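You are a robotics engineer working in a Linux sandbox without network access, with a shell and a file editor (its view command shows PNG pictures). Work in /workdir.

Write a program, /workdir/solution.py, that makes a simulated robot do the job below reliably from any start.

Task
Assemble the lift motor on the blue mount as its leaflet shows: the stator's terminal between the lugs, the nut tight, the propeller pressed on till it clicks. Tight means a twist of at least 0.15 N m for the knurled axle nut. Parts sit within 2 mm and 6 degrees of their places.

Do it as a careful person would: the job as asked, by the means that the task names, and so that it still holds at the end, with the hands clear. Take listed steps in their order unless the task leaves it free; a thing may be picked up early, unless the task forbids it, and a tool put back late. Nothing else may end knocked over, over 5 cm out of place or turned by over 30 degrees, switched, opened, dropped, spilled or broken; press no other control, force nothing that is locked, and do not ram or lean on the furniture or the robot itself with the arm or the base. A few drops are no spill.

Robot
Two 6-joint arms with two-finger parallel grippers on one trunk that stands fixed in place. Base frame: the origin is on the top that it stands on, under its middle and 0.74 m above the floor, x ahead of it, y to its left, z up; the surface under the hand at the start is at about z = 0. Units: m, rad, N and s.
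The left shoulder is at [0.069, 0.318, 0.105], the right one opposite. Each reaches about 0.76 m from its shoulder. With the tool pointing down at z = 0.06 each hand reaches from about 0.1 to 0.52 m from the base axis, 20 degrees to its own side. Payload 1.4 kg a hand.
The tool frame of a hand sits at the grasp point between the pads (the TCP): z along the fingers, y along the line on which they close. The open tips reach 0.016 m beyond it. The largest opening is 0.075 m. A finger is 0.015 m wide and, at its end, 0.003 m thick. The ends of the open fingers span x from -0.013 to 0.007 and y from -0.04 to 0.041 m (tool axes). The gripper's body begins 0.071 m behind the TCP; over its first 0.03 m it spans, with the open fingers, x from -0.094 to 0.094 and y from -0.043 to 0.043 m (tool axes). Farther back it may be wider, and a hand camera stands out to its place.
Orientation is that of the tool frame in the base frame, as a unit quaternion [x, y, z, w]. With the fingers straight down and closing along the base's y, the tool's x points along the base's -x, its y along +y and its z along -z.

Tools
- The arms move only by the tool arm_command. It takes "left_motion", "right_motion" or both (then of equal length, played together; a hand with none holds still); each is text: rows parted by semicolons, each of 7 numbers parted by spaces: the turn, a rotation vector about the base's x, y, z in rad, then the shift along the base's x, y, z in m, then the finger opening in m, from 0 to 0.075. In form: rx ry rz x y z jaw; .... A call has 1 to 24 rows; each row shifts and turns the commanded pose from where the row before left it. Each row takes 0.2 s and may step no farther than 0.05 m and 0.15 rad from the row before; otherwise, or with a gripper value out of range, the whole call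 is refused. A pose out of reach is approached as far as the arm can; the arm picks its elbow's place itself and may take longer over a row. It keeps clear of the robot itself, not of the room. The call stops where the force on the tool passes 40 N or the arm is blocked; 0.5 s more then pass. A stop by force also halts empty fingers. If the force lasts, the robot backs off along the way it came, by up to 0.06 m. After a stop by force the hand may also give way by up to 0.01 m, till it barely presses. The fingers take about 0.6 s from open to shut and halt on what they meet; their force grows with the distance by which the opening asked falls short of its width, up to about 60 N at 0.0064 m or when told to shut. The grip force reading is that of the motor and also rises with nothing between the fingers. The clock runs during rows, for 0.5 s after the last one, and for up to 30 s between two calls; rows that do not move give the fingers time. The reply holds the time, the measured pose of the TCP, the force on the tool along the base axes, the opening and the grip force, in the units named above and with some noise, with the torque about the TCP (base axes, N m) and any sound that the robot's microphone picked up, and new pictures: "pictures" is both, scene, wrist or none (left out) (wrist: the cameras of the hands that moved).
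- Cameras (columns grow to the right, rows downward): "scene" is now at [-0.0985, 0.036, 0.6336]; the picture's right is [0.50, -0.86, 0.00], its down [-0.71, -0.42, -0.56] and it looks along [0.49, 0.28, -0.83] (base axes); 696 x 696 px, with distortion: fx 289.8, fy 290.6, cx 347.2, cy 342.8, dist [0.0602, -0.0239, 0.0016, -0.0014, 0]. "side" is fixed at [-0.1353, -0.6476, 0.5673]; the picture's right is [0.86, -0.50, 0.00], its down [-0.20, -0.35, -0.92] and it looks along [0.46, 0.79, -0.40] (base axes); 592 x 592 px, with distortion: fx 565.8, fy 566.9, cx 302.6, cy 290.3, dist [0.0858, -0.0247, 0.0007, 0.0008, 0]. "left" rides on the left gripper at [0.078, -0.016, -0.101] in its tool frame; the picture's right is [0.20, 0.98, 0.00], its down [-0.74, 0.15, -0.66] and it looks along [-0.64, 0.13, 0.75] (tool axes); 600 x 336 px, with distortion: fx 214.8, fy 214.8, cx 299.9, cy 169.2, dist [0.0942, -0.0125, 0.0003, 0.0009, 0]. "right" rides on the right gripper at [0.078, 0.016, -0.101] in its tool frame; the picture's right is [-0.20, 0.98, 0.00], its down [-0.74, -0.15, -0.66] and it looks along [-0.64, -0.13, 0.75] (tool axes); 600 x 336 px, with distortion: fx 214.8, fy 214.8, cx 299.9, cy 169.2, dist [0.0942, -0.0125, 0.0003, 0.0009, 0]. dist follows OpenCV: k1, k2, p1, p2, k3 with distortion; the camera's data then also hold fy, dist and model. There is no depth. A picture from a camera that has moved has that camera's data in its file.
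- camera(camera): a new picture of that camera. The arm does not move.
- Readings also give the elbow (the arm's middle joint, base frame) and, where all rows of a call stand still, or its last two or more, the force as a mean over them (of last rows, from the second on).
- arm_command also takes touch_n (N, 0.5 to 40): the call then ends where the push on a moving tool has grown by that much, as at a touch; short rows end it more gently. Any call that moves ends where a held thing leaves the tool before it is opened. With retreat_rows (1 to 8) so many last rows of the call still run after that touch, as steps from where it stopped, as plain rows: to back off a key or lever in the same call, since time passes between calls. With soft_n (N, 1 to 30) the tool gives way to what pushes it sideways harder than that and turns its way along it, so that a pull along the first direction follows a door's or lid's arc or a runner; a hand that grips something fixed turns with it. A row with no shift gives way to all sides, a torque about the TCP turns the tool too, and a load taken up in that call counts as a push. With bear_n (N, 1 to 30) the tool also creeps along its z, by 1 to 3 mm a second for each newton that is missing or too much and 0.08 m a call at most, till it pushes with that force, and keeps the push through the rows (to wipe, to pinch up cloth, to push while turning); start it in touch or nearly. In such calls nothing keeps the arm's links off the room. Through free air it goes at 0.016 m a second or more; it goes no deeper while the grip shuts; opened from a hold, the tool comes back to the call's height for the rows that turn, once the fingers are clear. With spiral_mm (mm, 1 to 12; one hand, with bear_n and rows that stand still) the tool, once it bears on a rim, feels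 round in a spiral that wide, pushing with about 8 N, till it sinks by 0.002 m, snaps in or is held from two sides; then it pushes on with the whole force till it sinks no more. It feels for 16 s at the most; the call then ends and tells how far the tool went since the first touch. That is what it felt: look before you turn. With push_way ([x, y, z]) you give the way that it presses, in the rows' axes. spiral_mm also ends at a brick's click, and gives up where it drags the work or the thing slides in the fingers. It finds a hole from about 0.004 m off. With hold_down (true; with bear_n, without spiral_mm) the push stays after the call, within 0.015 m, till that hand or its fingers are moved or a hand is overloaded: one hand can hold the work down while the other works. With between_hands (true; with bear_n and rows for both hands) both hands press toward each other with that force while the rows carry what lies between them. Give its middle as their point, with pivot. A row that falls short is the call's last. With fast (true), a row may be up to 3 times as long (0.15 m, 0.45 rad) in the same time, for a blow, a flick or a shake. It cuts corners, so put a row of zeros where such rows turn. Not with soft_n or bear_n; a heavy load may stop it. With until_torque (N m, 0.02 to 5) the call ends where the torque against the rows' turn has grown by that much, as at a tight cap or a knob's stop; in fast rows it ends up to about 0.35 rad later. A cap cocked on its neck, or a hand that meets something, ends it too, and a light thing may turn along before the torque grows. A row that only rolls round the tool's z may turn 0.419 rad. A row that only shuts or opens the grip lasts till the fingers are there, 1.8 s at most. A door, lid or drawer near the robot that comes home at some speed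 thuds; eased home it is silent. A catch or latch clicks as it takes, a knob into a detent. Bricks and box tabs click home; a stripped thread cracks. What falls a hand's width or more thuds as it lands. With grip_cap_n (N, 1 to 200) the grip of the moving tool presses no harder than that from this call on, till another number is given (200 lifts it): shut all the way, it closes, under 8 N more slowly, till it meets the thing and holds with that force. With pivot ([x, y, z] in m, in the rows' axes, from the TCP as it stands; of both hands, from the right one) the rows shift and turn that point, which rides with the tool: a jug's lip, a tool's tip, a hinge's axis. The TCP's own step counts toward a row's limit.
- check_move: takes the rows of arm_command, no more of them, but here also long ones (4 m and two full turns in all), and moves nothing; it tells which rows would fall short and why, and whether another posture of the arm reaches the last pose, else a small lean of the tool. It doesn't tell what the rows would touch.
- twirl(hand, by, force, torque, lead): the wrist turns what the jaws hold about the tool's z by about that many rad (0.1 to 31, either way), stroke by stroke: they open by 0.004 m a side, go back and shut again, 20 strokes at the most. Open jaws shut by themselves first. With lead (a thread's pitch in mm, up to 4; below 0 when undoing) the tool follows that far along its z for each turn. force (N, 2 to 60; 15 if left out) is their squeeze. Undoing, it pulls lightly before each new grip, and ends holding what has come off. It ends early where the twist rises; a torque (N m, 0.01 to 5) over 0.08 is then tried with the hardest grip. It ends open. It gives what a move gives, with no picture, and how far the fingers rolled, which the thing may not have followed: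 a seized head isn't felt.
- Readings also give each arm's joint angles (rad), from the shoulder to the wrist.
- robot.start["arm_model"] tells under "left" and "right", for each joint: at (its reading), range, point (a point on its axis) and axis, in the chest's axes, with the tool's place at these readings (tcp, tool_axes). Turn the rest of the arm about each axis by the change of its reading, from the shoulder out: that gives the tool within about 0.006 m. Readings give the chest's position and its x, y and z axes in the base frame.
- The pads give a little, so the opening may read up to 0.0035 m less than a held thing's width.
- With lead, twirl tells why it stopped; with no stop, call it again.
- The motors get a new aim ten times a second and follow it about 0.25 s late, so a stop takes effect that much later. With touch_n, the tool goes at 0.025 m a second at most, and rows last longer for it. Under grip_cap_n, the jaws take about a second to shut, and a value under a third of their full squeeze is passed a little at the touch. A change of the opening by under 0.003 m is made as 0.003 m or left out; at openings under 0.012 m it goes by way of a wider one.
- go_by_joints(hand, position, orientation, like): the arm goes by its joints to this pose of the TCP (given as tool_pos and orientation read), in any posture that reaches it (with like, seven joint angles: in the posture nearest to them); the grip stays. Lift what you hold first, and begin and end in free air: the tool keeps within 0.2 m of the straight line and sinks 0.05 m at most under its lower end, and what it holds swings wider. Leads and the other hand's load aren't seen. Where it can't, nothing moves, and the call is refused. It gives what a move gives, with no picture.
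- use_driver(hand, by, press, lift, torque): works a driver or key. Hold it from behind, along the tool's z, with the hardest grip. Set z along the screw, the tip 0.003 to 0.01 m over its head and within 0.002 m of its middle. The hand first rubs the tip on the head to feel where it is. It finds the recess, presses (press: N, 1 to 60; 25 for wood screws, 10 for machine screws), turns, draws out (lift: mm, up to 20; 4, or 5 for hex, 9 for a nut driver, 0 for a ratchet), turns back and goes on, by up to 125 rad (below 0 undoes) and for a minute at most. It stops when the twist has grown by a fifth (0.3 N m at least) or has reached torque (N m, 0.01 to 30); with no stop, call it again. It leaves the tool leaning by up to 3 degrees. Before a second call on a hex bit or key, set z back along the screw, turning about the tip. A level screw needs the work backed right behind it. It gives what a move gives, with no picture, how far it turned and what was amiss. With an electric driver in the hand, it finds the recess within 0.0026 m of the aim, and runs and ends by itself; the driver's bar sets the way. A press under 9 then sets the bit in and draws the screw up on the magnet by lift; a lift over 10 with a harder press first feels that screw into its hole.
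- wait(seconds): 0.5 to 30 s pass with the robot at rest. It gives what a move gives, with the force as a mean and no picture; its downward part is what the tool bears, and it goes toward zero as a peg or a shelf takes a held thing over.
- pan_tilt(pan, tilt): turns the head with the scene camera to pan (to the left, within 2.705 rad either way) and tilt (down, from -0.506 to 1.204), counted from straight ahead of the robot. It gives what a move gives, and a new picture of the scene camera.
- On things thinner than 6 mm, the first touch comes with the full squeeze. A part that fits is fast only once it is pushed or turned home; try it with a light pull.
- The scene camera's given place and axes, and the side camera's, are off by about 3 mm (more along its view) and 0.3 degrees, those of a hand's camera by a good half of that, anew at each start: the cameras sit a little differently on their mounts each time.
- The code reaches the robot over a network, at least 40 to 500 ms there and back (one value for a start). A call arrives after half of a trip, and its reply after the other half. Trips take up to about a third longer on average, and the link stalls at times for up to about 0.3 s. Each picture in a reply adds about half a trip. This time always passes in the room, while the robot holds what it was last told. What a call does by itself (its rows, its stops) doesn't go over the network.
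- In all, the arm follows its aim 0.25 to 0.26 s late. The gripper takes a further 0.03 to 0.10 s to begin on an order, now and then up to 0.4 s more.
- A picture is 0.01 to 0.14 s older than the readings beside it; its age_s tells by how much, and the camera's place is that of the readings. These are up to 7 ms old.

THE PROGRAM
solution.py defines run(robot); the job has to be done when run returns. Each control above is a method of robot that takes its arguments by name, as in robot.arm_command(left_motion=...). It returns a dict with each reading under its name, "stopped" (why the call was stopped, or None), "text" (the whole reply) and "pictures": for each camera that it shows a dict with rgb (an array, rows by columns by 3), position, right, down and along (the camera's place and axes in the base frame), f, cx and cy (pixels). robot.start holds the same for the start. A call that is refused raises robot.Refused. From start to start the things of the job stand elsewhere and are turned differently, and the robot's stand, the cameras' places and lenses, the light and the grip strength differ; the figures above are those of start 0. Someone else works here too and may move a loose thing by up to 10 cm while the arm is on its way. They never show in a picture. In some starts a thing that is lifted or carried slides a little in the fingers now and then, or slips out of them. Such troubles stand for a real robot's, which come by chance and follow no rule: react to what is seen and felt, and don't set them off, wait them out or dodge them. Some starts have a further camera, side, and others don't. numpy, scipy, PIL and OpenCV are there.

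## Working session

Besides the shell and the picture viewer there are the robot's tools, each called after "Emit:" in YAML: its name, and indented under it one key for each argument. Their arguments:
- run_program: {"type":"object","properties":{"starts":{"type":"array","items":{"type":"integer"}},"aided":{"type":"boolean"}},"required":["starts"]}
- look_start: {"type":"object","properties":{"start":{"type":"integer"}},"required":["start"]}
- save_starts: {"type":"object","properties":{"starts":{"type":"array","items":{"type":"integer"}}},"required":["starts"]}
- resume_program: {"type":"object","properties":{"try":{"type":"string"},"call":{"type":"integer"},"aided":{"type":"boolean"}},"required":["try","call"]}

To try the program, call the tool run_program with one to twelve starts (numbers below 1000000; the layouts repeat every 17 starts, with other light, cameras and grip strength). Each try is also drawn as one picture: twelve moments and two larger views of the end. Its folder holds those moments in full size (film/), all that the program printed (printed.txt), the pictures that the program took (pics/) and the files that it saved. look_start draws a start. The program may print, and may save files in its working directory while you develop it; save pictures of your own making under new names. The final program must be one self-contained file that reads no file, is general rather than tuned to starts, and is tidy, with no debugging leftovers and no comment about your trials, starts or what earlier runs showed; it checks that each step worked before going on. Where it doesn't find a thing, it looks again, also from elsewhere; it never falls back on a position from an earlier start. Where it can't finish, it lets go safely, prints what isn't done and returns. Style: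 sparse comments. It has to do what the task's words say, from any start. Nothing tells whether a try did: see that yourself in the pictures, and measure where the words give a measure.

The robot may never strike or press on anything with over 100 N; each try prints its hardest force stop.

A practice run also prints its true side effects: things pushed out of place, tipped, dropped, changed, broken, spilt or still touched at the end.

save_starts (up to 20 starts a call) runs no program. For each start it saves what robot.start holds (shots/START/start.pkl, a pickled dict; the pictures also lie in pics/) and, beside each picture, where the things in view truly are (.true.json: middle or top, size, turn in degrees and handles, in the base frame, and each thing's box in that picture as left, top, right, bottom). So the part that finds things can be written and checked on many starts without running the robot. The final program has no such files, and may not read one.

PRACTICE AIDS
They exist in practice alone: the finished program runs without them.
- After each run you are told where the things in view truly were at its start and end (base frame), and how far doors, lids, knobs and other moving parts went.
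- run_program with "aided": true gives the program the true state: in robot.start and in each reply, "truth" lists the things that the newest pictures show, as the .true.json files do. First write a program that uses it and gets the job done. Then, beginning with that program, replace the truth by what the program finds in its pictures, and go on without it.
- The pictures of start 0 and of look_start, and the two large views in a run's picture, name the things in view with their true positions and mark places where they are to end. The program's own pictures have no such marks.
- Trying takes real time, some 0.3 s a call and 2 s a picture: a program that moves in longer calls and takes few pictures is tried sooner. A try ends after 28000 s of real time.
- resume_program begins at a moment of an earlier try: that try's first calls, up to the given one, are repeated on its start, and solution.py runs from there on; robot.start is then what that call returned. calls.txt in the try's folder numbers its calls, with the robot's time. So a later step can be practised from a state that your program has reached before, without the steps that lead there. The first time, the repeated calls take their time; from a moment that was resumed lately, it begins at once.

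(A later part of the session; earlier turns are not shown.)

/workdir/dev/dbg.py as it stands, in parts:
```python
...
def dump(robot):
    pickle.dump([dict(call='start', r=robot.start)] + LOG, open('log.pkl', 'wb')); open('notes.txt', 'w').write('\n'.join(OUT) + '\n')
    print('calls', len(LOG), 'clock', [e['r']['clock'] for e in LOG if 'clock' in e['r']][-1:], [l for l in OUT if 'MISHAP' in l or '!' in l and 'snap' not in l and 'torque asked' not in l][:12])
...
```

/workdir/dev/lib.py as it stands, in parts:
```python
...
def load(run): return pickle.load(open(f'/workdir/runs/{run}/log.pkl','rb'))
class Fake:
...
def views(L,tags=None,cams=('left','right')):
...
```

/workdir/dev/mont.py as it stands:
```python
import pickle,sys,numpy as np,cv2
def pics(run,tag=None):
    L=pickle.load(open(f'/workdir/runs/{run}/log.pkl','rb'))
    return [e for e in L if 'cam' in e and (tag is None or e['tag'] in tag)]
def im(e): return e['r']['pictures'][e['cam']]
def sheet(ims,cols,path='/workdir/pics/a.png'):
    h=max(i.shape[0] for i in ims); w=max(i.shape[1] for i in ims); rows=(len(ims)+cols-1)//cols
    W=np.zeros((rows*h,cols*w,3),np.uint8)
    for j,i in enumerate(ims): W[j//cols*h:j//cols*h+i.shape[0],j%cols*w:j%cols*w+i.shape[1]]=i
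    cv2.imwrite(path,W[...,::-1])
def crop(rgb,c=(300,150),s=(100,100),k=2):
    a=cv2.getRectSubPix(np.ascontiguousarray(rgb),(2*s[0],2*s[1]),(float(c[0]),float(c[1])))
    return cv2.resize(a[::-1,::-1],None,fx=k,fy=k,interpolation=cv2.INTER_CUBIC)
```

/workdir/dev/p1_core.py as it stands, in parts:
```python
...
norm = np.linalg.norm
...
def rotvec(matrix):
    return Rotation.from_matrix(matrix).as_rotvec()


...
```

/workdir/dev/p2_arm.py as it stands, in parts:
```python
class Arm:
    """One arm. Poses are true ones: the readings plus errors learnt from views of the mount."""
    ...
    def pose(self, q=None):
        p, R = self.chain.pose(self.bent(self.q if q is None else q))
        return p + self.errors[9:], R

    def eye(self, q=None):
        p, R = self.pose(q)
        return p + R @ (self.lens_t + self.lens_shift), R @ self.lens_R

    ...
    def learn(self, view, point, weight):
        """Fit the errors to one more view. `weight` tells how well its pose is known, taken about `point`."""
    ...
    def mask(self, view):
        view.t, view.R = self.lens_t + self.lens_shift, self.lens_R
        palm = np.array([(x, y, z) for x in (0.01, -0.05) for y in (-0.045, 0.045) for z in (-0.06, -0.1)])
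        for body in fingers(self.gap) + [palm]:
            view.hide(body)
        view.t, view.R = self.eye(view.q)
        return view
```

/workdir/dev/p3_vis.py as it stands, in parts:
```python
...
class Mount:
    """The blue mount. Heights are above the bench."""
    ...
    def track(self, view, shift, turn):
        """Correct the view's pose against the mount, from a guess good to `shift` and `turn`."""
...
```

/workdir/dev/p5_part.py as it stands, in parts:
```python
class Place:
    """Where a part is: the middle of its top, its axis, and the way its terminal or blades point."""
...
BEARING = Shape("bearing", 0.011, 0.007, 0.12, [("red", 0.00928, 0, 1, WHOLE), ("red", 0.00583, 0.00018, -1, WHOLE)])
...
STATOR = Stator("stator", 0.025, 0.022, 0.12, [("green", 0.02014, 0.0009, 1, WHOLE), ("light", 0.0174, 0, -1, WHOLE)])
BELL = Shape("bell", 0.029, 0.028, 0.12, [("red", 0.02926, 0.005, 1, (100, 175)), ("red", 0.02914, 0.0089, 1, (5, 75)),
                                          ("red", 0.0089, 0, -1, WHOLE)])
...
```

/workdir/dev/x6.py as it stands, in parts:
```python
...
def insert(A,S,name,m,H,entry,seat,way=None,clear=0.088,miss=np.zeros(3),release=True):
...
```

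```bash
cd /workdir; sed -n '/^366  miss/,$p' runs/014_start1/notes.txt | cut -c1-150 | head -50; cat > /tmp/a.py <<'E'
import sys; sys.path.insert(0,'/workdir/dev')
from lib import *
def note(*a): pass
L=load('014_start1')
for i in list(range(40,49))+list(range(366,382)):
    e=L[i]; r=e['r']
    if 'cam' in e: print(i,e['tag'][:40],e['cam']); continue
    s='right' if i<100 else 'left'
    print(i,e['call'],e['tag'][:40],r[s+'_tool_pos'],r[s+'_ft_force'],r[s+'_finger_gap'],r[s+'_joint angles'],r.get('fingers rolled'))
print(L[44]['kw']); print(L[44]['r']['text'])
ims=[L[i]['r']['pictures'][L[i]['cam']]['rgb'][::-1,::-1] for i in (351,353,355,357,366,368,371,373,375,377) if 'cam' in L[i]]
ims+=[L[i]['r']['pictures'][L[i]['cam']]['rgb'][::-1,::-1] for i in (352,354,356,358) if 'cam' in L[i]]
sheet(ims,2)
E
python /tmp/a.py
```

```text
366  miss [-1.2 1.4 -0.0]
368 axle 0.614 [-0.0 -0.1 87.0] None T(367 50 z67-86 t0 y-55.0)
368 axle 0.629 [-0.1 -0.1 87.4] None T(367 50 z67-86 t0 y-55.0)
368 axle 0.157 [-0.0 -0.0 101.7] None T(367 50 z67-86 t0 y-55.0)
368  miss [0.4 -1.4 -0.5]
368 nut [-0.0 -0.1 87.0]
   ! 369 twirl ['stopped: the grip shut on nothing']
369 twirl the grip shut on nothing 1.693
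371 axle 0.471 [0.0 0.0 86.6] None T(367 50 z67-86 t0 y-79.0)
371 axle 0.100 [-0.0 0.0 92.9] None T(367 50 z67-86 t0 y-79.0)
371 axle 0.130 [-0.0 -0.1 107.6] None T(367 50 z67-86 t0 y-79.0)
371  miss [6.2 -5.0 57.4]
373 axle 0.457 [-0.0 -0.0 86.4] None T(367 50 z67-86 t0 y-79.0)
373 axle 0.143 [-0.0 -0.0 93.3] None T(367 50 z67-86 t0 y-79.0)
373 axle 0.119 [-0.0 0.0 101.8] None T(367 50 z67-86 t0 y-79.0)
373  miss [6.2 -4.8 56.9]
375 axle 0.429 [-0.0 -0.0 86.4] None T(367 50 z67-86 t0 y-78.0)
375 axle 0.129 [-0.0 -0.0 93.3] None T(367 50 z67-86 t0 y-78.0)
375 axle 0.118 [-0.0 -0.0 101.8] None T(367 50 z67-86 t0 y-78.0)
375  miss [6.4 -4.7 56.9]
377 axle 0.457 [-0.0 -0.0 86.2] None T(367 50 z67-86 t0 y-78.0)
377 axle 0.157 [-0.0 -0.0 93.3] None T(367 50 z67-86 t0 y-78.0)
377 axle 0.129 [-0.0 0.1 100.9] None T(367 50 z67-86 t0 y-78.0)
377  miss [6.5 -4.7 56.7]
   ! 378 arm_command ['stopped in row 9 (left hand): the arm was blocked; the commanded pose is now the measured one']
378 MISHAP the left arm was stopped: stopped in row 9 (left hand): the arm was blocked; the commanded pose is now the measured one
378 == nut 3
   ! 380 arm_command ['stopped in row 5 (left hand): the arm was blocked; the commanded pose is now the measured one']
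380 MISHAP the left arm was stopped: stopped in row 5 (left hand): the arm was blocked; the commanded pose is now the measured one
380 == nut 4
   ! 382 arm_command ['stopped in row 5 (left hand): the arm was blocked; the commanded pose is now the measured one']
382 MISHAP the left arm was stopped: stopped in row 5 (left hand): the arm was blocked; the commanded pose is now the measured one
382 == nut 5
385 axle 0.243 [0.0 0.0 78.5] None T(367 50 z67-86 t0 y-78.0)
385 axle 0.414 [0.0 0.0 86.4] None T(367 50 z67-86 t0 y-78.0)
385 axle 0.143 [-0.0 -0.0 99.8] None T(367 50 z67-86 t0 y-78.0)
   ! 386 arm_command ['stopped in row 4 (left hand): the force on the tool passed its limit at 44 N (the readings are from after the stop); the comman
386 MISHAP the left arm was stopped: stopped in row 4 (left hand): the force on the tool passed its limit at 44 N (the readings are from after the sto
386 == nut 6
389 axle 0.243 [0.0 0.1 78.3] None T(367 50 z67-86 t0 y-80.0)
389 axle 0.514 [-0.1 -0.1 86.6] None T(367 50 z67-86 t0 y-80.0)
389 axle 0.143 [0.0 -0.0 100.6] None T(367 50 z67-86 t0 y-80.0)
391 axle 0.457 [-0.1 -0.1 86.8] None T(367 50 z67-86 t0 y-80.0)
391 axle 0.171 [0.0 0.0 94.2] None T(367 50 z67-86 t0 y-80.0)
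391 axle 0.171 [-0.0 0.0 102.9] None T(367 50 z67-86 t0 y-80.0)
391  miss [5.5 -5.0 54.6]
393 axle 0.486 [-0.0 -0.0 86.6] None T(367 50 z67-86 t0 y-80.0)
393 axle 0.100 [0.0 0.0 94.0] None T(367 50 z67-86 t0 y-80.0)
393 axle 0.129 [-0.0 0.1 102.3] None T(367 50 z67-86 t0 y-80.0)
393  miss [5.6 -5.0 54.5]
40 arm_command bearing:let_go<place [0.366, 0.0539, 0.0571] [-6.1, -7.3, -20.3] 0.0232 [0.864, 0.833, 0.0, 0.904, 1.218, 1.59, 0.005] None
41 bearing:sight<examine<<module><_run_code right
42 spacer:scene<overviews<guesses<find<<mod scene
43 arm_command spacer:rise<travel<inspect<find [0.3669, 0.0542, 0.0587] [-1.6, -2.1, -25.5] 0.023 [0.864, 0.942, 0.0, 0.7, 1.374, 1.59, 0.003] None
44 arm_command spacer:travel<inspect<find [0.3631, 0.05, 0.0571] [-2.4, -3.1, -0.1] 0.0232 [0.859, 0.48, 0.0, 1.529, 0.644, 1.571, -0.021] None
45 arm_command spacer:relax<recover<<module><_run_code< [0.3606, 0.0474, 0.0613] [-1.1, -0.9, -1.3] 0.075 [0.859, 0.487, 0.0, 1.492, 0.702, 1.571, -0.019] None
46 arm_command spacer:rise<recover<<module> [0.3612, 0.0473, 0.1317] [-3.7, -3.1, -1.8] 0.075 [0.859, 0.49, 0.0, 1.204, 0.997, 1.571, -0.019] None
47 spacer:scene<overviews<guesses<find<<mod scene
48 arm_command spacer:travel<inspect<find [0.2014, -0.1615, 0.1295] [2.2, 1.3, 1.2] 0.075 [0.836, -0.154, 0.0, 1.944, 1.314, 1.6, -0.171] None
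366 nut:sight<measure<straddle<tighten<<modu left
367 arm_command nut:nudge<straddle<tighten<<module> [0.3725, 0.0582, 0.0944] [-0.8, 0.7, -1.1] 0.05 [0.67, 0.716, 0.0, 0.977, 1.468, 1.58, -0.072] None
368 nut:sight<measure<straddle<tighten<<modu left
369 twirl nut:twirl<tighten<<module><_run_code<_ru [0.3733, 0.0559, 0.0434] [3.2, -2.9, 0.1] 0.0592 [0.775, 0.497, 0.0, 1.529, 1.124, 1.576, -1.663] 1.693
370 arm_command nut:travel<straddle<tighten [0.3665, 0.0613, 0.0601] [4.8, -0.5, -23.5] 0.0564 [0.677, 0.752, 0.0, 1.068, 1.407, 1.587, -0.091] None
371 nut:sight<measure<straddle<tighten<<modu left
372 arm_command nut:straddle<tighten [0.3672, 0.0613, 0.0606] [5.0, -2.1, -22.7] 0.0564 [0.675, 0.789, 0.0, 1.009, 1.456, 1.585, -0.075] None
373 nut:sight<measure<straddle<tighten<<modu left
374 arm_command nut:straddle<tighten [0.3673, 0.0612, 0.0606] [4.3, -2.4, -21.6] 0.0564 [0.674, 0.789, 0.0, 1.007, 1.456, 1.581, -0.075] None
375 nut:sight<measure<straddle<tighten<<modu left
376 arm_command nut:straddle<tighten [0.368, 0.0612, 0.0608] [3.4, -2.5, -25.5] 0.0564 [0.67, 0.782, 0.0, 1.019, 1.445, 1.578, -0.075] None
377 nut:sight<measure<straddle<tighten<<modu left
378 arm_command nut:straddle<tighten [0.3672, 0.0617, 0.0595] [1.5, -0.2, -2.2] 0.0564 [0.672, 0.791, 0.0, 1.011, 1.456, 1.578, -0.077] None
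379 arm_command nut:relax<recover<<module><_run_code<_ru [0.368, 0.0613, 0.0594] [-1.4, -0.4, -6.7] 0.0564 [0.667, 0.792, 0.0, 1.009, 1.454, 1.569, -0.077] None
380 arm_command nut:rise<recover<<module> [0.3672, 0.0618, 0.0586] [1.6, -0.2, -1.5] 0.0564 [0.665, 0.744, 0.0, 1.086, 1.389, 1.564, -0.077] None
381 arm_command nut:relax<recover<<module><_run_code<_ru [0.3673, 0.0612, 0.0584] [-0.4, -1.0, -8.3] 0.0564 [0.661, 0.744, 0.0, 1.086, 1.388, 1.553, -0.075] None
{'right_motion': '-0.038189 0.037380 0.013023 -0.006104 -0.010453 -0.025932 0.075000; -0.038189 0.037380 0.013023 -0.006104 -0.010453 -0.025932 0.075000; -0.007730 0.003935 0.015282 -0.015401 -0.021986 0.004953 0.075000; -0.007757 0.003882 0.015277 -0.015778 -0.021817 0.004986 0.075000; -0.012127 -0.000927 0.014413 -0.015290 -0.022286 0.005083 0.075000; -0.010078 0.001492 0.014864 -0.016031 -0.021703 0.005129 0.075000; -0.028132 0.020326 0.015128 -0.020819 -0.025959 0.005695 0.075000; -0.017586 -0.006524 0.014125 -0.015301 -0.022487 0.005419 0.075000; -0.007843 0.004243 0.015314 -0.017401 -0.020589 0.005344 0.075000; -0.007836 0.004115 0.024314 -0.019108 -0.018905 0.005399 0.075000; -0.007804 0.003976 0.015315 -0.017833 -0.020221 0.005451 0.075000; 0.000000 0.000000 0.000000 0.000000 0.000000 0.000000 0.075000; 0.000000 0.000000 0.000000 0.000000 0.000000 0.000000 0.075000'}
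clock: 65.6
left_tool_pos: [0.2106, 0.5151, 0.1478]
left_orientation: [-0.457, 0.889, 0.019, 0.026]
left_ft_force: [-0.2, 0.3, -0.3]
left_moment: [-0.01, -0.02, 0.0]
left_finger_gap: 0.075
left_grip_force: 0.1
left_joint angles: [-0.953, 0.075, 0.0, 1.648, 1.354, 1.581, -0.003]
left_elbow: [0.083, 0.3321, 0.3679]
right_tool_pos: [0.3631, 0.05, 0.0571]
right_orientation: [-0.413, 0.878, 0.099, 0.222]
right_ft_force: [-2.4, -3.1, -0.1]
right_moment: [0.19, -0.21, -0.04]
right_finger_gap: 0.0232
right_grip_force: 0.1
right_joint angles: [0.859, 0.48, 0.0, 1.529, 0.644, 1.571, -0.021]
right_elbow: [0.1519, -0.193, 0.3391]
right joints allow a turn about the tool's z of: [2.094, -2.094]
chest position: [-0.0002, -0.0001, 0.105]
chest axes: [[1.0, -0.0002, 0.0], [0.0002, 1.0, 0.0], [0.0, 0.0, 1.0]]
head pan, tilt: [0.134, 0.972]
stops so far: 1, the hardest at 45 N
stopped in row 8 (right hand): the force on the tool passed its limit at 45 N (the readings are from after the stop); the commanded pose is now the measured one
```

View /workdir/pics/a.png

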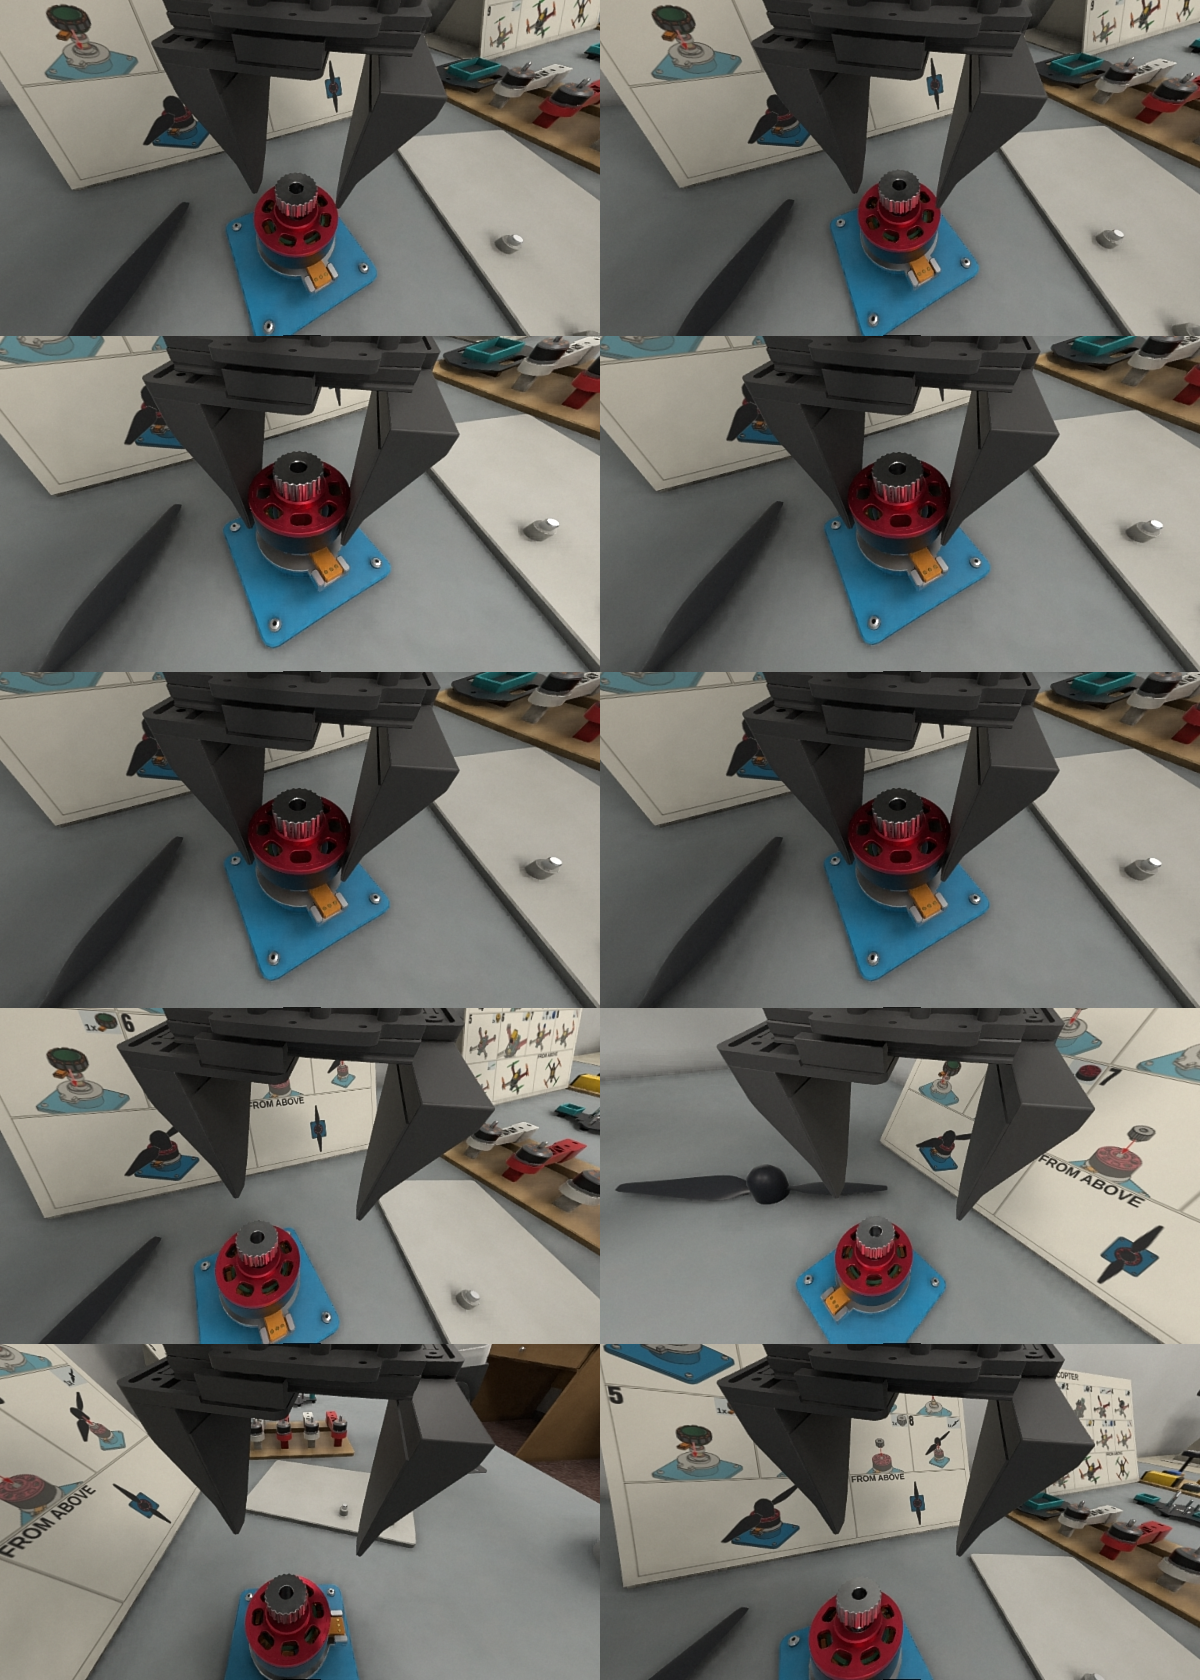

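```bash
cd /workdir; cat > /tmp/a.py <<'E'
import sys; sys.path.insert(0,'/workdir/dev')
from lib import *
def note(*a): pass
L=load('014_start1')
for i in list(range(35,44))+list(range(75,81)):
    e=L[i]; r=e['r']
    if 'cam' in e: print(i,e['tag'][:40],e['cam']); continue
    s='right'
    print(i,e['call'],e['tag'][:30],r['clock'],r[s+'_tool_pos'],r[s+'_ft_force'],r[s+'_finger_gap'],r[s+'_grip_force'],r[s+'_joint angles'])
    if 37<=i<=40: print('    ',e['kw'])
print(L[369]['r']['text'])
ims=[crop(L[i]['r']['pictures'][L[i]['cam']]['rgb'],(300,170),(100,100),3) for i in (24,36,41,80)]
sheet(ims,2)
L=load('011_start0')
for i in range(562,569):
    e=L[i]; r=e['r']; s='left'
    if 'cam' not in e: print(i,e['call'],e['tag'][:30],r['clock'],r[s+'_tool_pos'],r[s+'_ft_force'],r[s+'_finger_gap'],r[s+'_grip_force'],r[s+'_joint angles'],r.get('fingers rolled'))
E
python /tmp/a.py
```

```text
35 arm_command bearing:enter<place<<module><_ 49.1 [0.3653, 0.0547, 0.0785] [-1.7, -0.2, 1.0] 0.0204 52.7 [0.874, 0.735, 0.0, 0.993, 1.152, 1.614, 0.01]
36 bearing:sight<gauge<enter<place<<module> right
37 arm_command bearing:carry<place 51.3 [0.3662, 0.0543, 0.0564] [4.0, 5.5, 0.8] 0.0204 52.9 [0.864, 0.712, 0.0, 1.121, 1.031, 1.588, 0.005]
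     {'right_motion': '0.048516 -0.021848 0.011729 -0.000618 -0.000280 0.014051 0.000000; 0.005505 0.001618 0.000377 0.000156 -0.000595 -0.005336 0.000000; 0.005506 0.001616 0.000378 0.000155 -0.000596 -0.005336 0.000000; 0.005508 0.001614 0.000378 0.000153 -0.000597 -0.005336 0.000000; 0.000000 0.000000 0.000000 0.000000 0.000000 0.000000 0.000000; 0.000000 0.000000 0.000000 0.000000 0.000000 0.000000 0.000000'}
38 arm_command bearing:relax<let_go<place<<mo 52.4 [0.3658, 0.0547, 0.0557] [0.1, -1.1, -0.2] 0.0204 53.1 [0.866, 0.714, 0.0, 1.122, 1.03, 1.59, 0.005]
     {'right_motion': '-0.014318 0.008635 -0.010398 0.001138 0.002959 -0.008229 0.000000; 0.000000 0.000000 0.000000 0.000000 0.000000 0.000000 0.000000'}
39 arm_command bearing:grip<let_go<place<<mod 58.2 [0.3656, 0.0549, 0.0557] [-0.6, -1.6, 0.0] 0.0232 0.2 [0.866, 0.714, 0.0, 1.121, 1.03, 1.59, 0.007]
     {'right_motion': '0.000000 0.000000 0.000000 0.000000 0.000000 0.000000 0.034000; 0.000000 0.000000 0.000000 0.000000 0.000000 0.000000 0.034000'}
40 arm_command bearing:let_go<place 60.1 [0.366, 0.0539, 0.0571] [-6.1, -7.3, -20.3] 0.0232 0.0 [0.864, 0.833, 0.0, 0.904, 1.218, 1.59, 0.005]
     {'right_motion': '-0.016939 0.013579 -0.000229 0.000201 0.000767 0.003298 0.034000; -0.000245 -0.000260 -0.000111 -0.000018 0.000246 0.011369 0.034000; -0.000147 -0.000109 -0.000055 0.000032 0.000171 0.011333 0.034000; -0.000109 -0.000024 -0.000028 0.000045 0.000120 0.011290 0.034000; -0.000102 0.000029 -0.000014 0.000037 0.000077 0.011239 0.034000; 0.000000 0.000000 0.000000 0.000000 0.000000 0.000000 0.034000'}
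41 bearing:sight<examine<<module><_run_code right
42 spacer:scene<overviews<guesses<find<<mod scene
43 arm_command spacer:rise<travel<inspect<fin 63.3 [0.3669, 0.0542, 0.0587] [-1.6, -2.1, -25.5] 0.023 0.1 [0.864, 0.942, 0.0, 0.7, 1.374, 1.59, 0.003]
75 arm_command spacer:carry<place 100.2 [0.3653, 0.0538, 0.066] [3.8, 5.4, 1.6] 0.012 53.0 [0.874, 0.686, 0.0, 1.127, 1.037, 1.562, -0.194]
76 arm_command spacer:carry<place 101.7 [0.3647, 0.0541, 0.0618] [2.6, 1.7, 6.9] 0.012 52.7 [0.874, 0.689, 0.0, 1.14, 1.025, 1.56, -0.188]
77 arm_command spacer:relax<let_go<place<<mod 102.7 [0.3641, 0.0548, 0.0631] [3.5, 2.9, 2.8] 0.012 52.9 [0.876, 0.686, 0.0, 1.138, 1.025, 1.562, -0.188]
78 arm_command spacer:grip<let_go<place<<modu 104.5 [0.3644, 0.0546, 0.063] [-0.3, -0.3, 0.3] 0.0258 0.0 [0.876, 0.686, 0.0, 1.138, 1.025, 1.564, -0.188]
79 arm_command spacer:let_go<place 106.3 [0.3664, 0.0574, 0.1143] [-3.9, -4.9, -3.7] 0.0258 0.0 [0.878, 0.717, 0.0, 0.881, 1.239, 1.564, -0.188]
80 spacer:sight<examine<<module><_run_code< right
clock: 485.0
left_tool_pos: [0.3733, 0.0559, 0.0434]
left_orientation: [0.939, 0.344, 0.001, -0.004]
left_ft_force: [3.2, -2.9, 0.1]
left_mean force: [3.38, -2.57, 0.76]
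left_moment: [0.08, 0.09, 0.02]
left_finger_gap: 0.0592
left_grip_force: 15.9
left_joint angles: [0.775, 0.497, 0.0, 1.529, 1.124, 1.576, -1.663]
left_elbow: [0.1642, 0.198, 0.3368]
right_tool_pos: [0.315, -0.4031, 0.1522]
right_orientation: [0.163, 0.985, -0.028, 0.043]
right_ft_force: [0.9, 0.7, 0.2]
right_mean force: [1.04, -0.08, 0.09]
right_moment: [0.02, 0.01, -0.02]
right_finger_gap: 0.038
right_grip_force: 0.2
right_joint angles: [-0.356, 0.094, 0.0, 1.606, 1.344, 1.611, -0.028]
right_elbow: [0.102, -0.3159, 0.3679]
chest position: [-0.0001, 0.0, 0.105]
chest axes: [[1.0, 0.0, 0.0], [0.0, 1.0, 0.0], [0.0, 0.0, 1.0]]
head pan, tilt: [0.134, 0.972]
stops so far: 1, the hardest at 45 N
fingers rolled: 1.693
strokes: 3
stopped: the grip shut on nothing
562 arm_command nut:straddle<tighten 3081.1 [0.316, 0.3543, 0.0789] [0.5, -0.2, 2.2] 0.05 0.1 [-0.202, 0.129, 0.0, 1.869, 1.129, 1.573, -0.028] None
564 arm_command nut:nudge<straddle<tighten<<mo 3082.4 [0.318, 0.3513, 0.0787] [-0.9, -0.7, -0.2] 0.05 0.0 [-0.206, 0.129, 0.0, 1.868, 1.122, 1.548, -0.028] None
566 twirl nut:twirl<tighten<<module><_ru 3105.4 [0.3281, 0.3341, 0.0778] [1.4, 0.1, 0.8] 0.0 33.2 [-0.028, 0.03, 0.0, 1.972, 1.07, 1.51, -1.009] 1.047
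567 arm_command nut:travel<straddle<tighten 3108.4 [0.3185, 0.3533, 0.1034] [-2.7, -1.7, -1.7] 0.0503 0.0 [-0.19, 0.11, 0.0, 1.789, 1.211, 1.587, -0.019] None
```

View /workdir/pics/a.png

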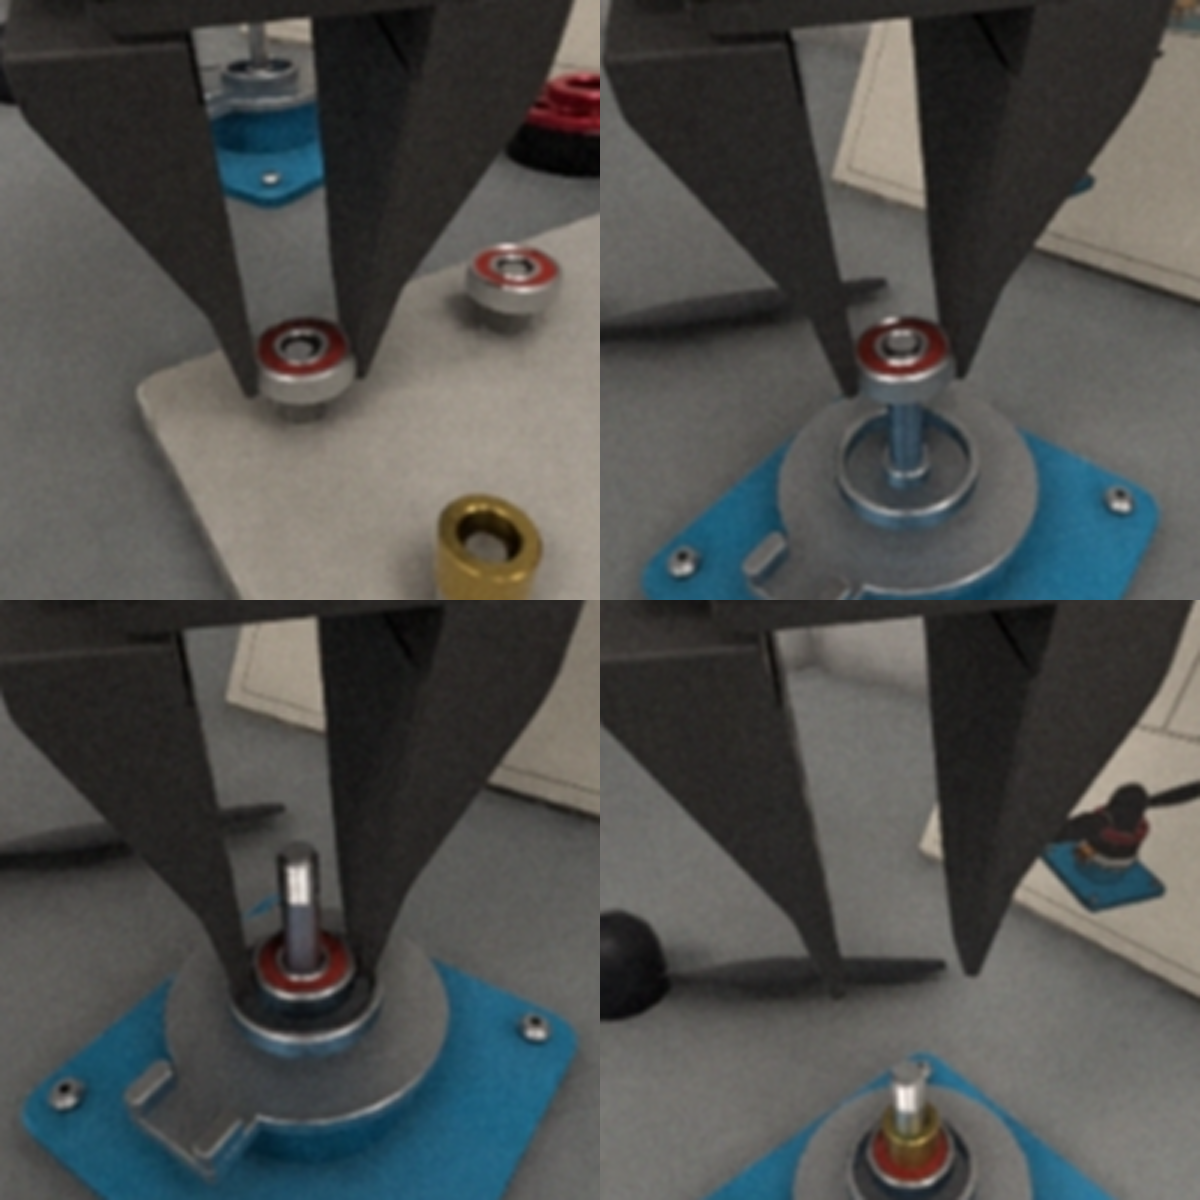

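```bash
cd /workdir
cat > /tmp/b.py <<'E'
import sys; sys.path.insert(0,'/workdir/dev')
from lib import *
def note(*a): pass
D={}
for run in ('011_start0','014_start0','014_start1'):
    L=load(run)[:290]; arms,V=views(L)
    for side in ('left','right'):
        cal=[];obs=[];trk=[]
        for v in V:
            if v.side!=side: continue
            m=Mount(*v.e['mount']); A=v.A
            last=[e for e in L if e.get('cam')==side][-1]; A.errors,A.lens_shift=last['cal']
            if 'calibrate' in v.tag or 'gauge' in v.tag:
                v.hidden[:]=0; A.reply={side+'_finger_gap':v.gap}; A.mask(v)
                if m.track(v,0.008,0.03): (cal if 'calibrate' in v.tag else trk).append((v.q,v.t,v.R,m.tip,v.weight))
            if 'measure<straddle<take' in v.tag:
                name=v.tag.split(':')[0]; S={'bearing':BEARING,'stator':STATOR,'bell':BELL}.get(name)
                if not S: continue
                v.t,v.R=A.eye(v.q)
                T=[t for t in v.e['r']['truth'] if {'bearing':'ball','bell':'rotor bell'}.get(name,name) in t['name']]
                p=A.pose(v.q)[0]; t=min(T,key=lambda t:norm(np.array(t['centre'])[:2]-p[:2]))
                top=np.r_[t['centre'][:2],t['foot_top_z'][1]]
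                f,sh=S.fit(v,Place(top-[0,0,0.003]),[0.02,0.02,0.02],0.02,25)
                if sh>0.6: obs.append((name,v.q,(f.top-v.t)@v.R,top))
        if cal: D[run,side]=dict(start=L[0]['r'],cal=cal,trk=trk,obs=obs,shift=A.lens_shift,mount=m.centre)
pickle.dump(D,open('/tmp/D.pkl','wb'))
E
python /tmp/b.py; cat > /tmp/c.py <<'E'
import sys; sys.path.insert(0,'/workdir/dev')
from lib import *
np.set_printoptions(precision=1)
D=pickle.load(open('/tmp/D.pkl','rb'))
class V: pass
def fit(d,side,data,spread):
    A=Arm(Fake(d['start']),side); A.lens_shift=d['shift']; A.ERROR_SPREAD=np.array(spread)
    A.sightings=list(data[:-1]); v=V(); v.q,v.t,v.R,p,w=data[-1]; A.learn(v,p,w); A.sightings.pop(); A.learn(v,p,w)
    return A
def miss(A,data):
    o=[]
    for q,t,R,p,w in data:
        e,ax=A.eye(q); turn=ax@R.T; o.append(np.r_[e+turn@(p-t)-p,rotvec(turn)])
    return np.array(o)*1000
for (run,side),d in D.items():
    print(run,side,len(d['cal']),len(d['trk']))
    for name,sp,data in (('old',[0.04]*6+[.002,.002,.005]+[.015]*3,d['cal']),('tight',[0.04]*6+[.002,.002,.005]+[.003,.003,.001],d['cal']),('tight+sag',[0.04]*6+[.005,.008,.02]+[.003,.003,.001],d['cal']),('all',[0.04]*6+[.005,.008,.02]+[.003,.003,.001],d['cal']+d['trk'])):
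        A=fit(d,side,data,sp); o={}
        for n,q,loc,top in d['obs']:
            e,ax=A.eye(q); o[n+'%d'%(top[0]*1000)]=(e+ax@loc-top)*1000
        print('  ',name,A.errors*1000,'cal rms',np.sqrt((miss(A,d['cal'])**2).mean(0)),'trk',miss(A,d['trk']).mean(0) if d['trk'] else '')
        print('        ',{k:v for k,v in o.items()})
E
python /tmp/c.py | sed 's/array//g'
```

```text
011_start0 left 4 33
   old [  2.1 -30.9  22.7  22.2  -5.7  11.    0.6   0.5   3.5   9.5  -0.1   0. ] cal rms [0.1 0.7 0.4 2.3 4.5 3.7] trk [-0.5 -0.3  0.3 -2.3 -0.1 -0.6]
         {'bearing270': ([-0.9,  1.6, -0.8]), 'bearing211': ([-0.5,  2.5, -1.3]), 'stator300': ([-8.1,  4.2,  1.6]), 'bell188': ([-0.8, -2.7, -2.8])}
   tight [  3.3 -16.6  11.1  21.6  -5.8  12.   -0.1   0.6   3.4   6.3  -0.3   0. ] cal rms [0.1 0.9 0.2 2.3 4.4 3.7] trk [-0.6 -0.2  0.1 -2.2 -0.8 -0.8]
         {'bearing270': ([-1.5, -0.4, -1. ]), 'bearing211': ([-1.5,  0.1, -1.1]), 'stator300': ([-9.3,  1.5,  1.2]), 'bell188': ([-1.9, -0.9, -2.2])}
   tight+sag [  3.2 -19.6   9.3  21.3  -5.8  11.9   0.6   1.    9.    6.4  -0.3   0. ] cal rms [0.1 0.8 0.2 2.3 4.1 3.7] trk [-0.4 -0.2  0.1 -2.2 -1.  -0.8]
         {'bearing270': ([-1.4, -0.4, -0.9]), 'bearing211': ([-1.3,  0.1, -0.9]), 'stator300': ([-9.2,  1.5,  1.1]), 'bell188': ([-1.7, -0.7, -1.9])}
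   all [-1.  -3.  -4.4 20.9 -4.5  8.3 -1.1  2.5 15.4  5.  -1.9  0.4] cal rms [0.5 1.  0.2 2.7 4.4 3.7] trk [-0.   0.   0.  -1.  -0.2 -0.2]
         {'bearing270': ([-0.2, -1.9, -1. ]), 'bearing211': ([-0.4, -2. , -0.9]), 'stator300': ([-8. , -0.7,  1.2]), 'bell188': ([-2.7, -0.3, -1.7])}
014_start0 left 4 35
   old [ -2.  -27.1  21.3  19.9  -7.1   6.7   0.5   0.8   5.    9.1  -1.    0.8] cal rms [0.3 0.6 0.4 1.7 4.7 3.4] trk [-0.4 -0.3  0.2 -3.4  0.  -0.6]
         {'bearing270': ([-1. ,  1.7,  0.3]), 'bearing211': ([-0.6,  2.5, -0.8]), 'stator300': ([-7.1,  4.2,  2.6]), 'bell188': ([-0.5, -3.7, -2.7])}
   tight [ -0.1 -13.8   7.7  22.2  -7.2   8.3  -0.2   0.8   5.    6.   -1.    0. ] cal rms [0.3 0.7 0.2 1.6 4.7 3.5] trk [-0.4 -0.1 -0.  -3.4 -0.7 -0.9]
         {'bearing270': ([-1.6, -0.3,  0. ]), 'bearing211': ([-1.5,  0.2, -0.6]), 'stator300': ([-8.3,  1.6,  2.2]), 'bell188': ([-1.3, -1.7, -2.1])}
   tight+sag [ -0.1 -17.9   4.9  21.8  -7.3   8.3   0.8   1.6  13.4   6.2  -1.    0. ] cal rms [0.2 0.7 0.1 1.6 4.3 3.5] trk [-0.2 -0.1 -0.  -3.4 -0.9 -0.9]
         {'bearing270': ([-1.3, -0.3,  0.1]), 'bearing211': ([-1.2,  0.1, -0.4]), 'stator300': ([-8.1,  1.6,  2.1]), 'bell188': ([-1. , -1.5, -1.8])}
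   all [  2.8  22.6 -28.5  21.8  -4.5  11.9  -3.1   4.1  13.6   0.2  -1.8   0.6] cal rms [0.3 1.2 0.2 2.8 5.1 3.5] trk [-0.   0.   0.  -0.8 -0.5 -0.2]
         {'bearing270': ([-2. , -4.6,  0.1]), 'bearing211': ([-2.7, -4.7, -0. ]), 'stator300': ([-9.8, -3.9,  2.3]), 'bell188': ([-3.2,  1.6, -0.9])}
014_start1 right 4 58
   old [-17.5 -29.2  20.9  36.9 -26.3   0.1  -0.6   0.2   1.    8.8   3.9 -10.6] cal rms [0.7 0.7 0.3 1.4 4.5 4. ] trk [ 0.7  0.1 -0.5 -3.4  1.6 -1.8]
         {'bearing235': ([ 2.8, -2.2, -8.8]), 'bearing292': ([ 0.4, -0.5, -9. ]), 'stator282': ([ 5.5, -4.7, -8.5]), 'bell434': ([ 0.9, -0.6, -4.9])}
   tight [-20.9  -8.9  22.6  11.7 -26.7  -2.7  -0.2   0.2   1.2   3.3   0.4  -0.2] cal rms [0.8 0.9 0.3 1.6 4.7 4.1] trk [ 0.1 -0.2 -0.4 -3.7  1.5 -2.3]
         {'bearing235': ([ 0.6, -3.2, -3.8]), 'bearing292': ([-1.4, -2.2, -4.5]), 'stator282': ([ 4. , -7.2, -3.6]), 'bell434': ([-0.5, -3.3, -4.2])}
   tight+sag [-20.8  -4.5  20.8   8.1 -26.7  -2.6  -1.1   2.1   6.3   3.6   0.6  -0.1] cal rms [0.8 0.9 0.3 1.7 4.5 4.1] trk [-0.1 -0.4 -0.6 -4.   1.8 -2.4]
         {'bearing235': ([ 0. , -4. , -5.3]), 'bearing292': ([-2.2, -2.8, -6. ]), 'stator282': ([ 3.2, -7.5, -5. ]), 'bell434': ([-1. , -3.5, -4.6])}
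   all [-14.2  -2.   28.9   9.9 -27.2   2.1  -0.8  -2.7   9.9   5.1  -2.5  -0.3] cal rms [1.  0.8 0.4 3.4 3.9 4.1] trk [ 0.   0.  -0.  -0.3  0.7 -0.2]
         {'bearing235': ([ 1.5, -3.8, -3.8]), 'bearing292': ([-0.2, -2.6, -4.6]), 'stator282': ([ 6. , -7.8, -3.7]), 'bell434': ([ 0.7, -2.9, -3.9])}
```

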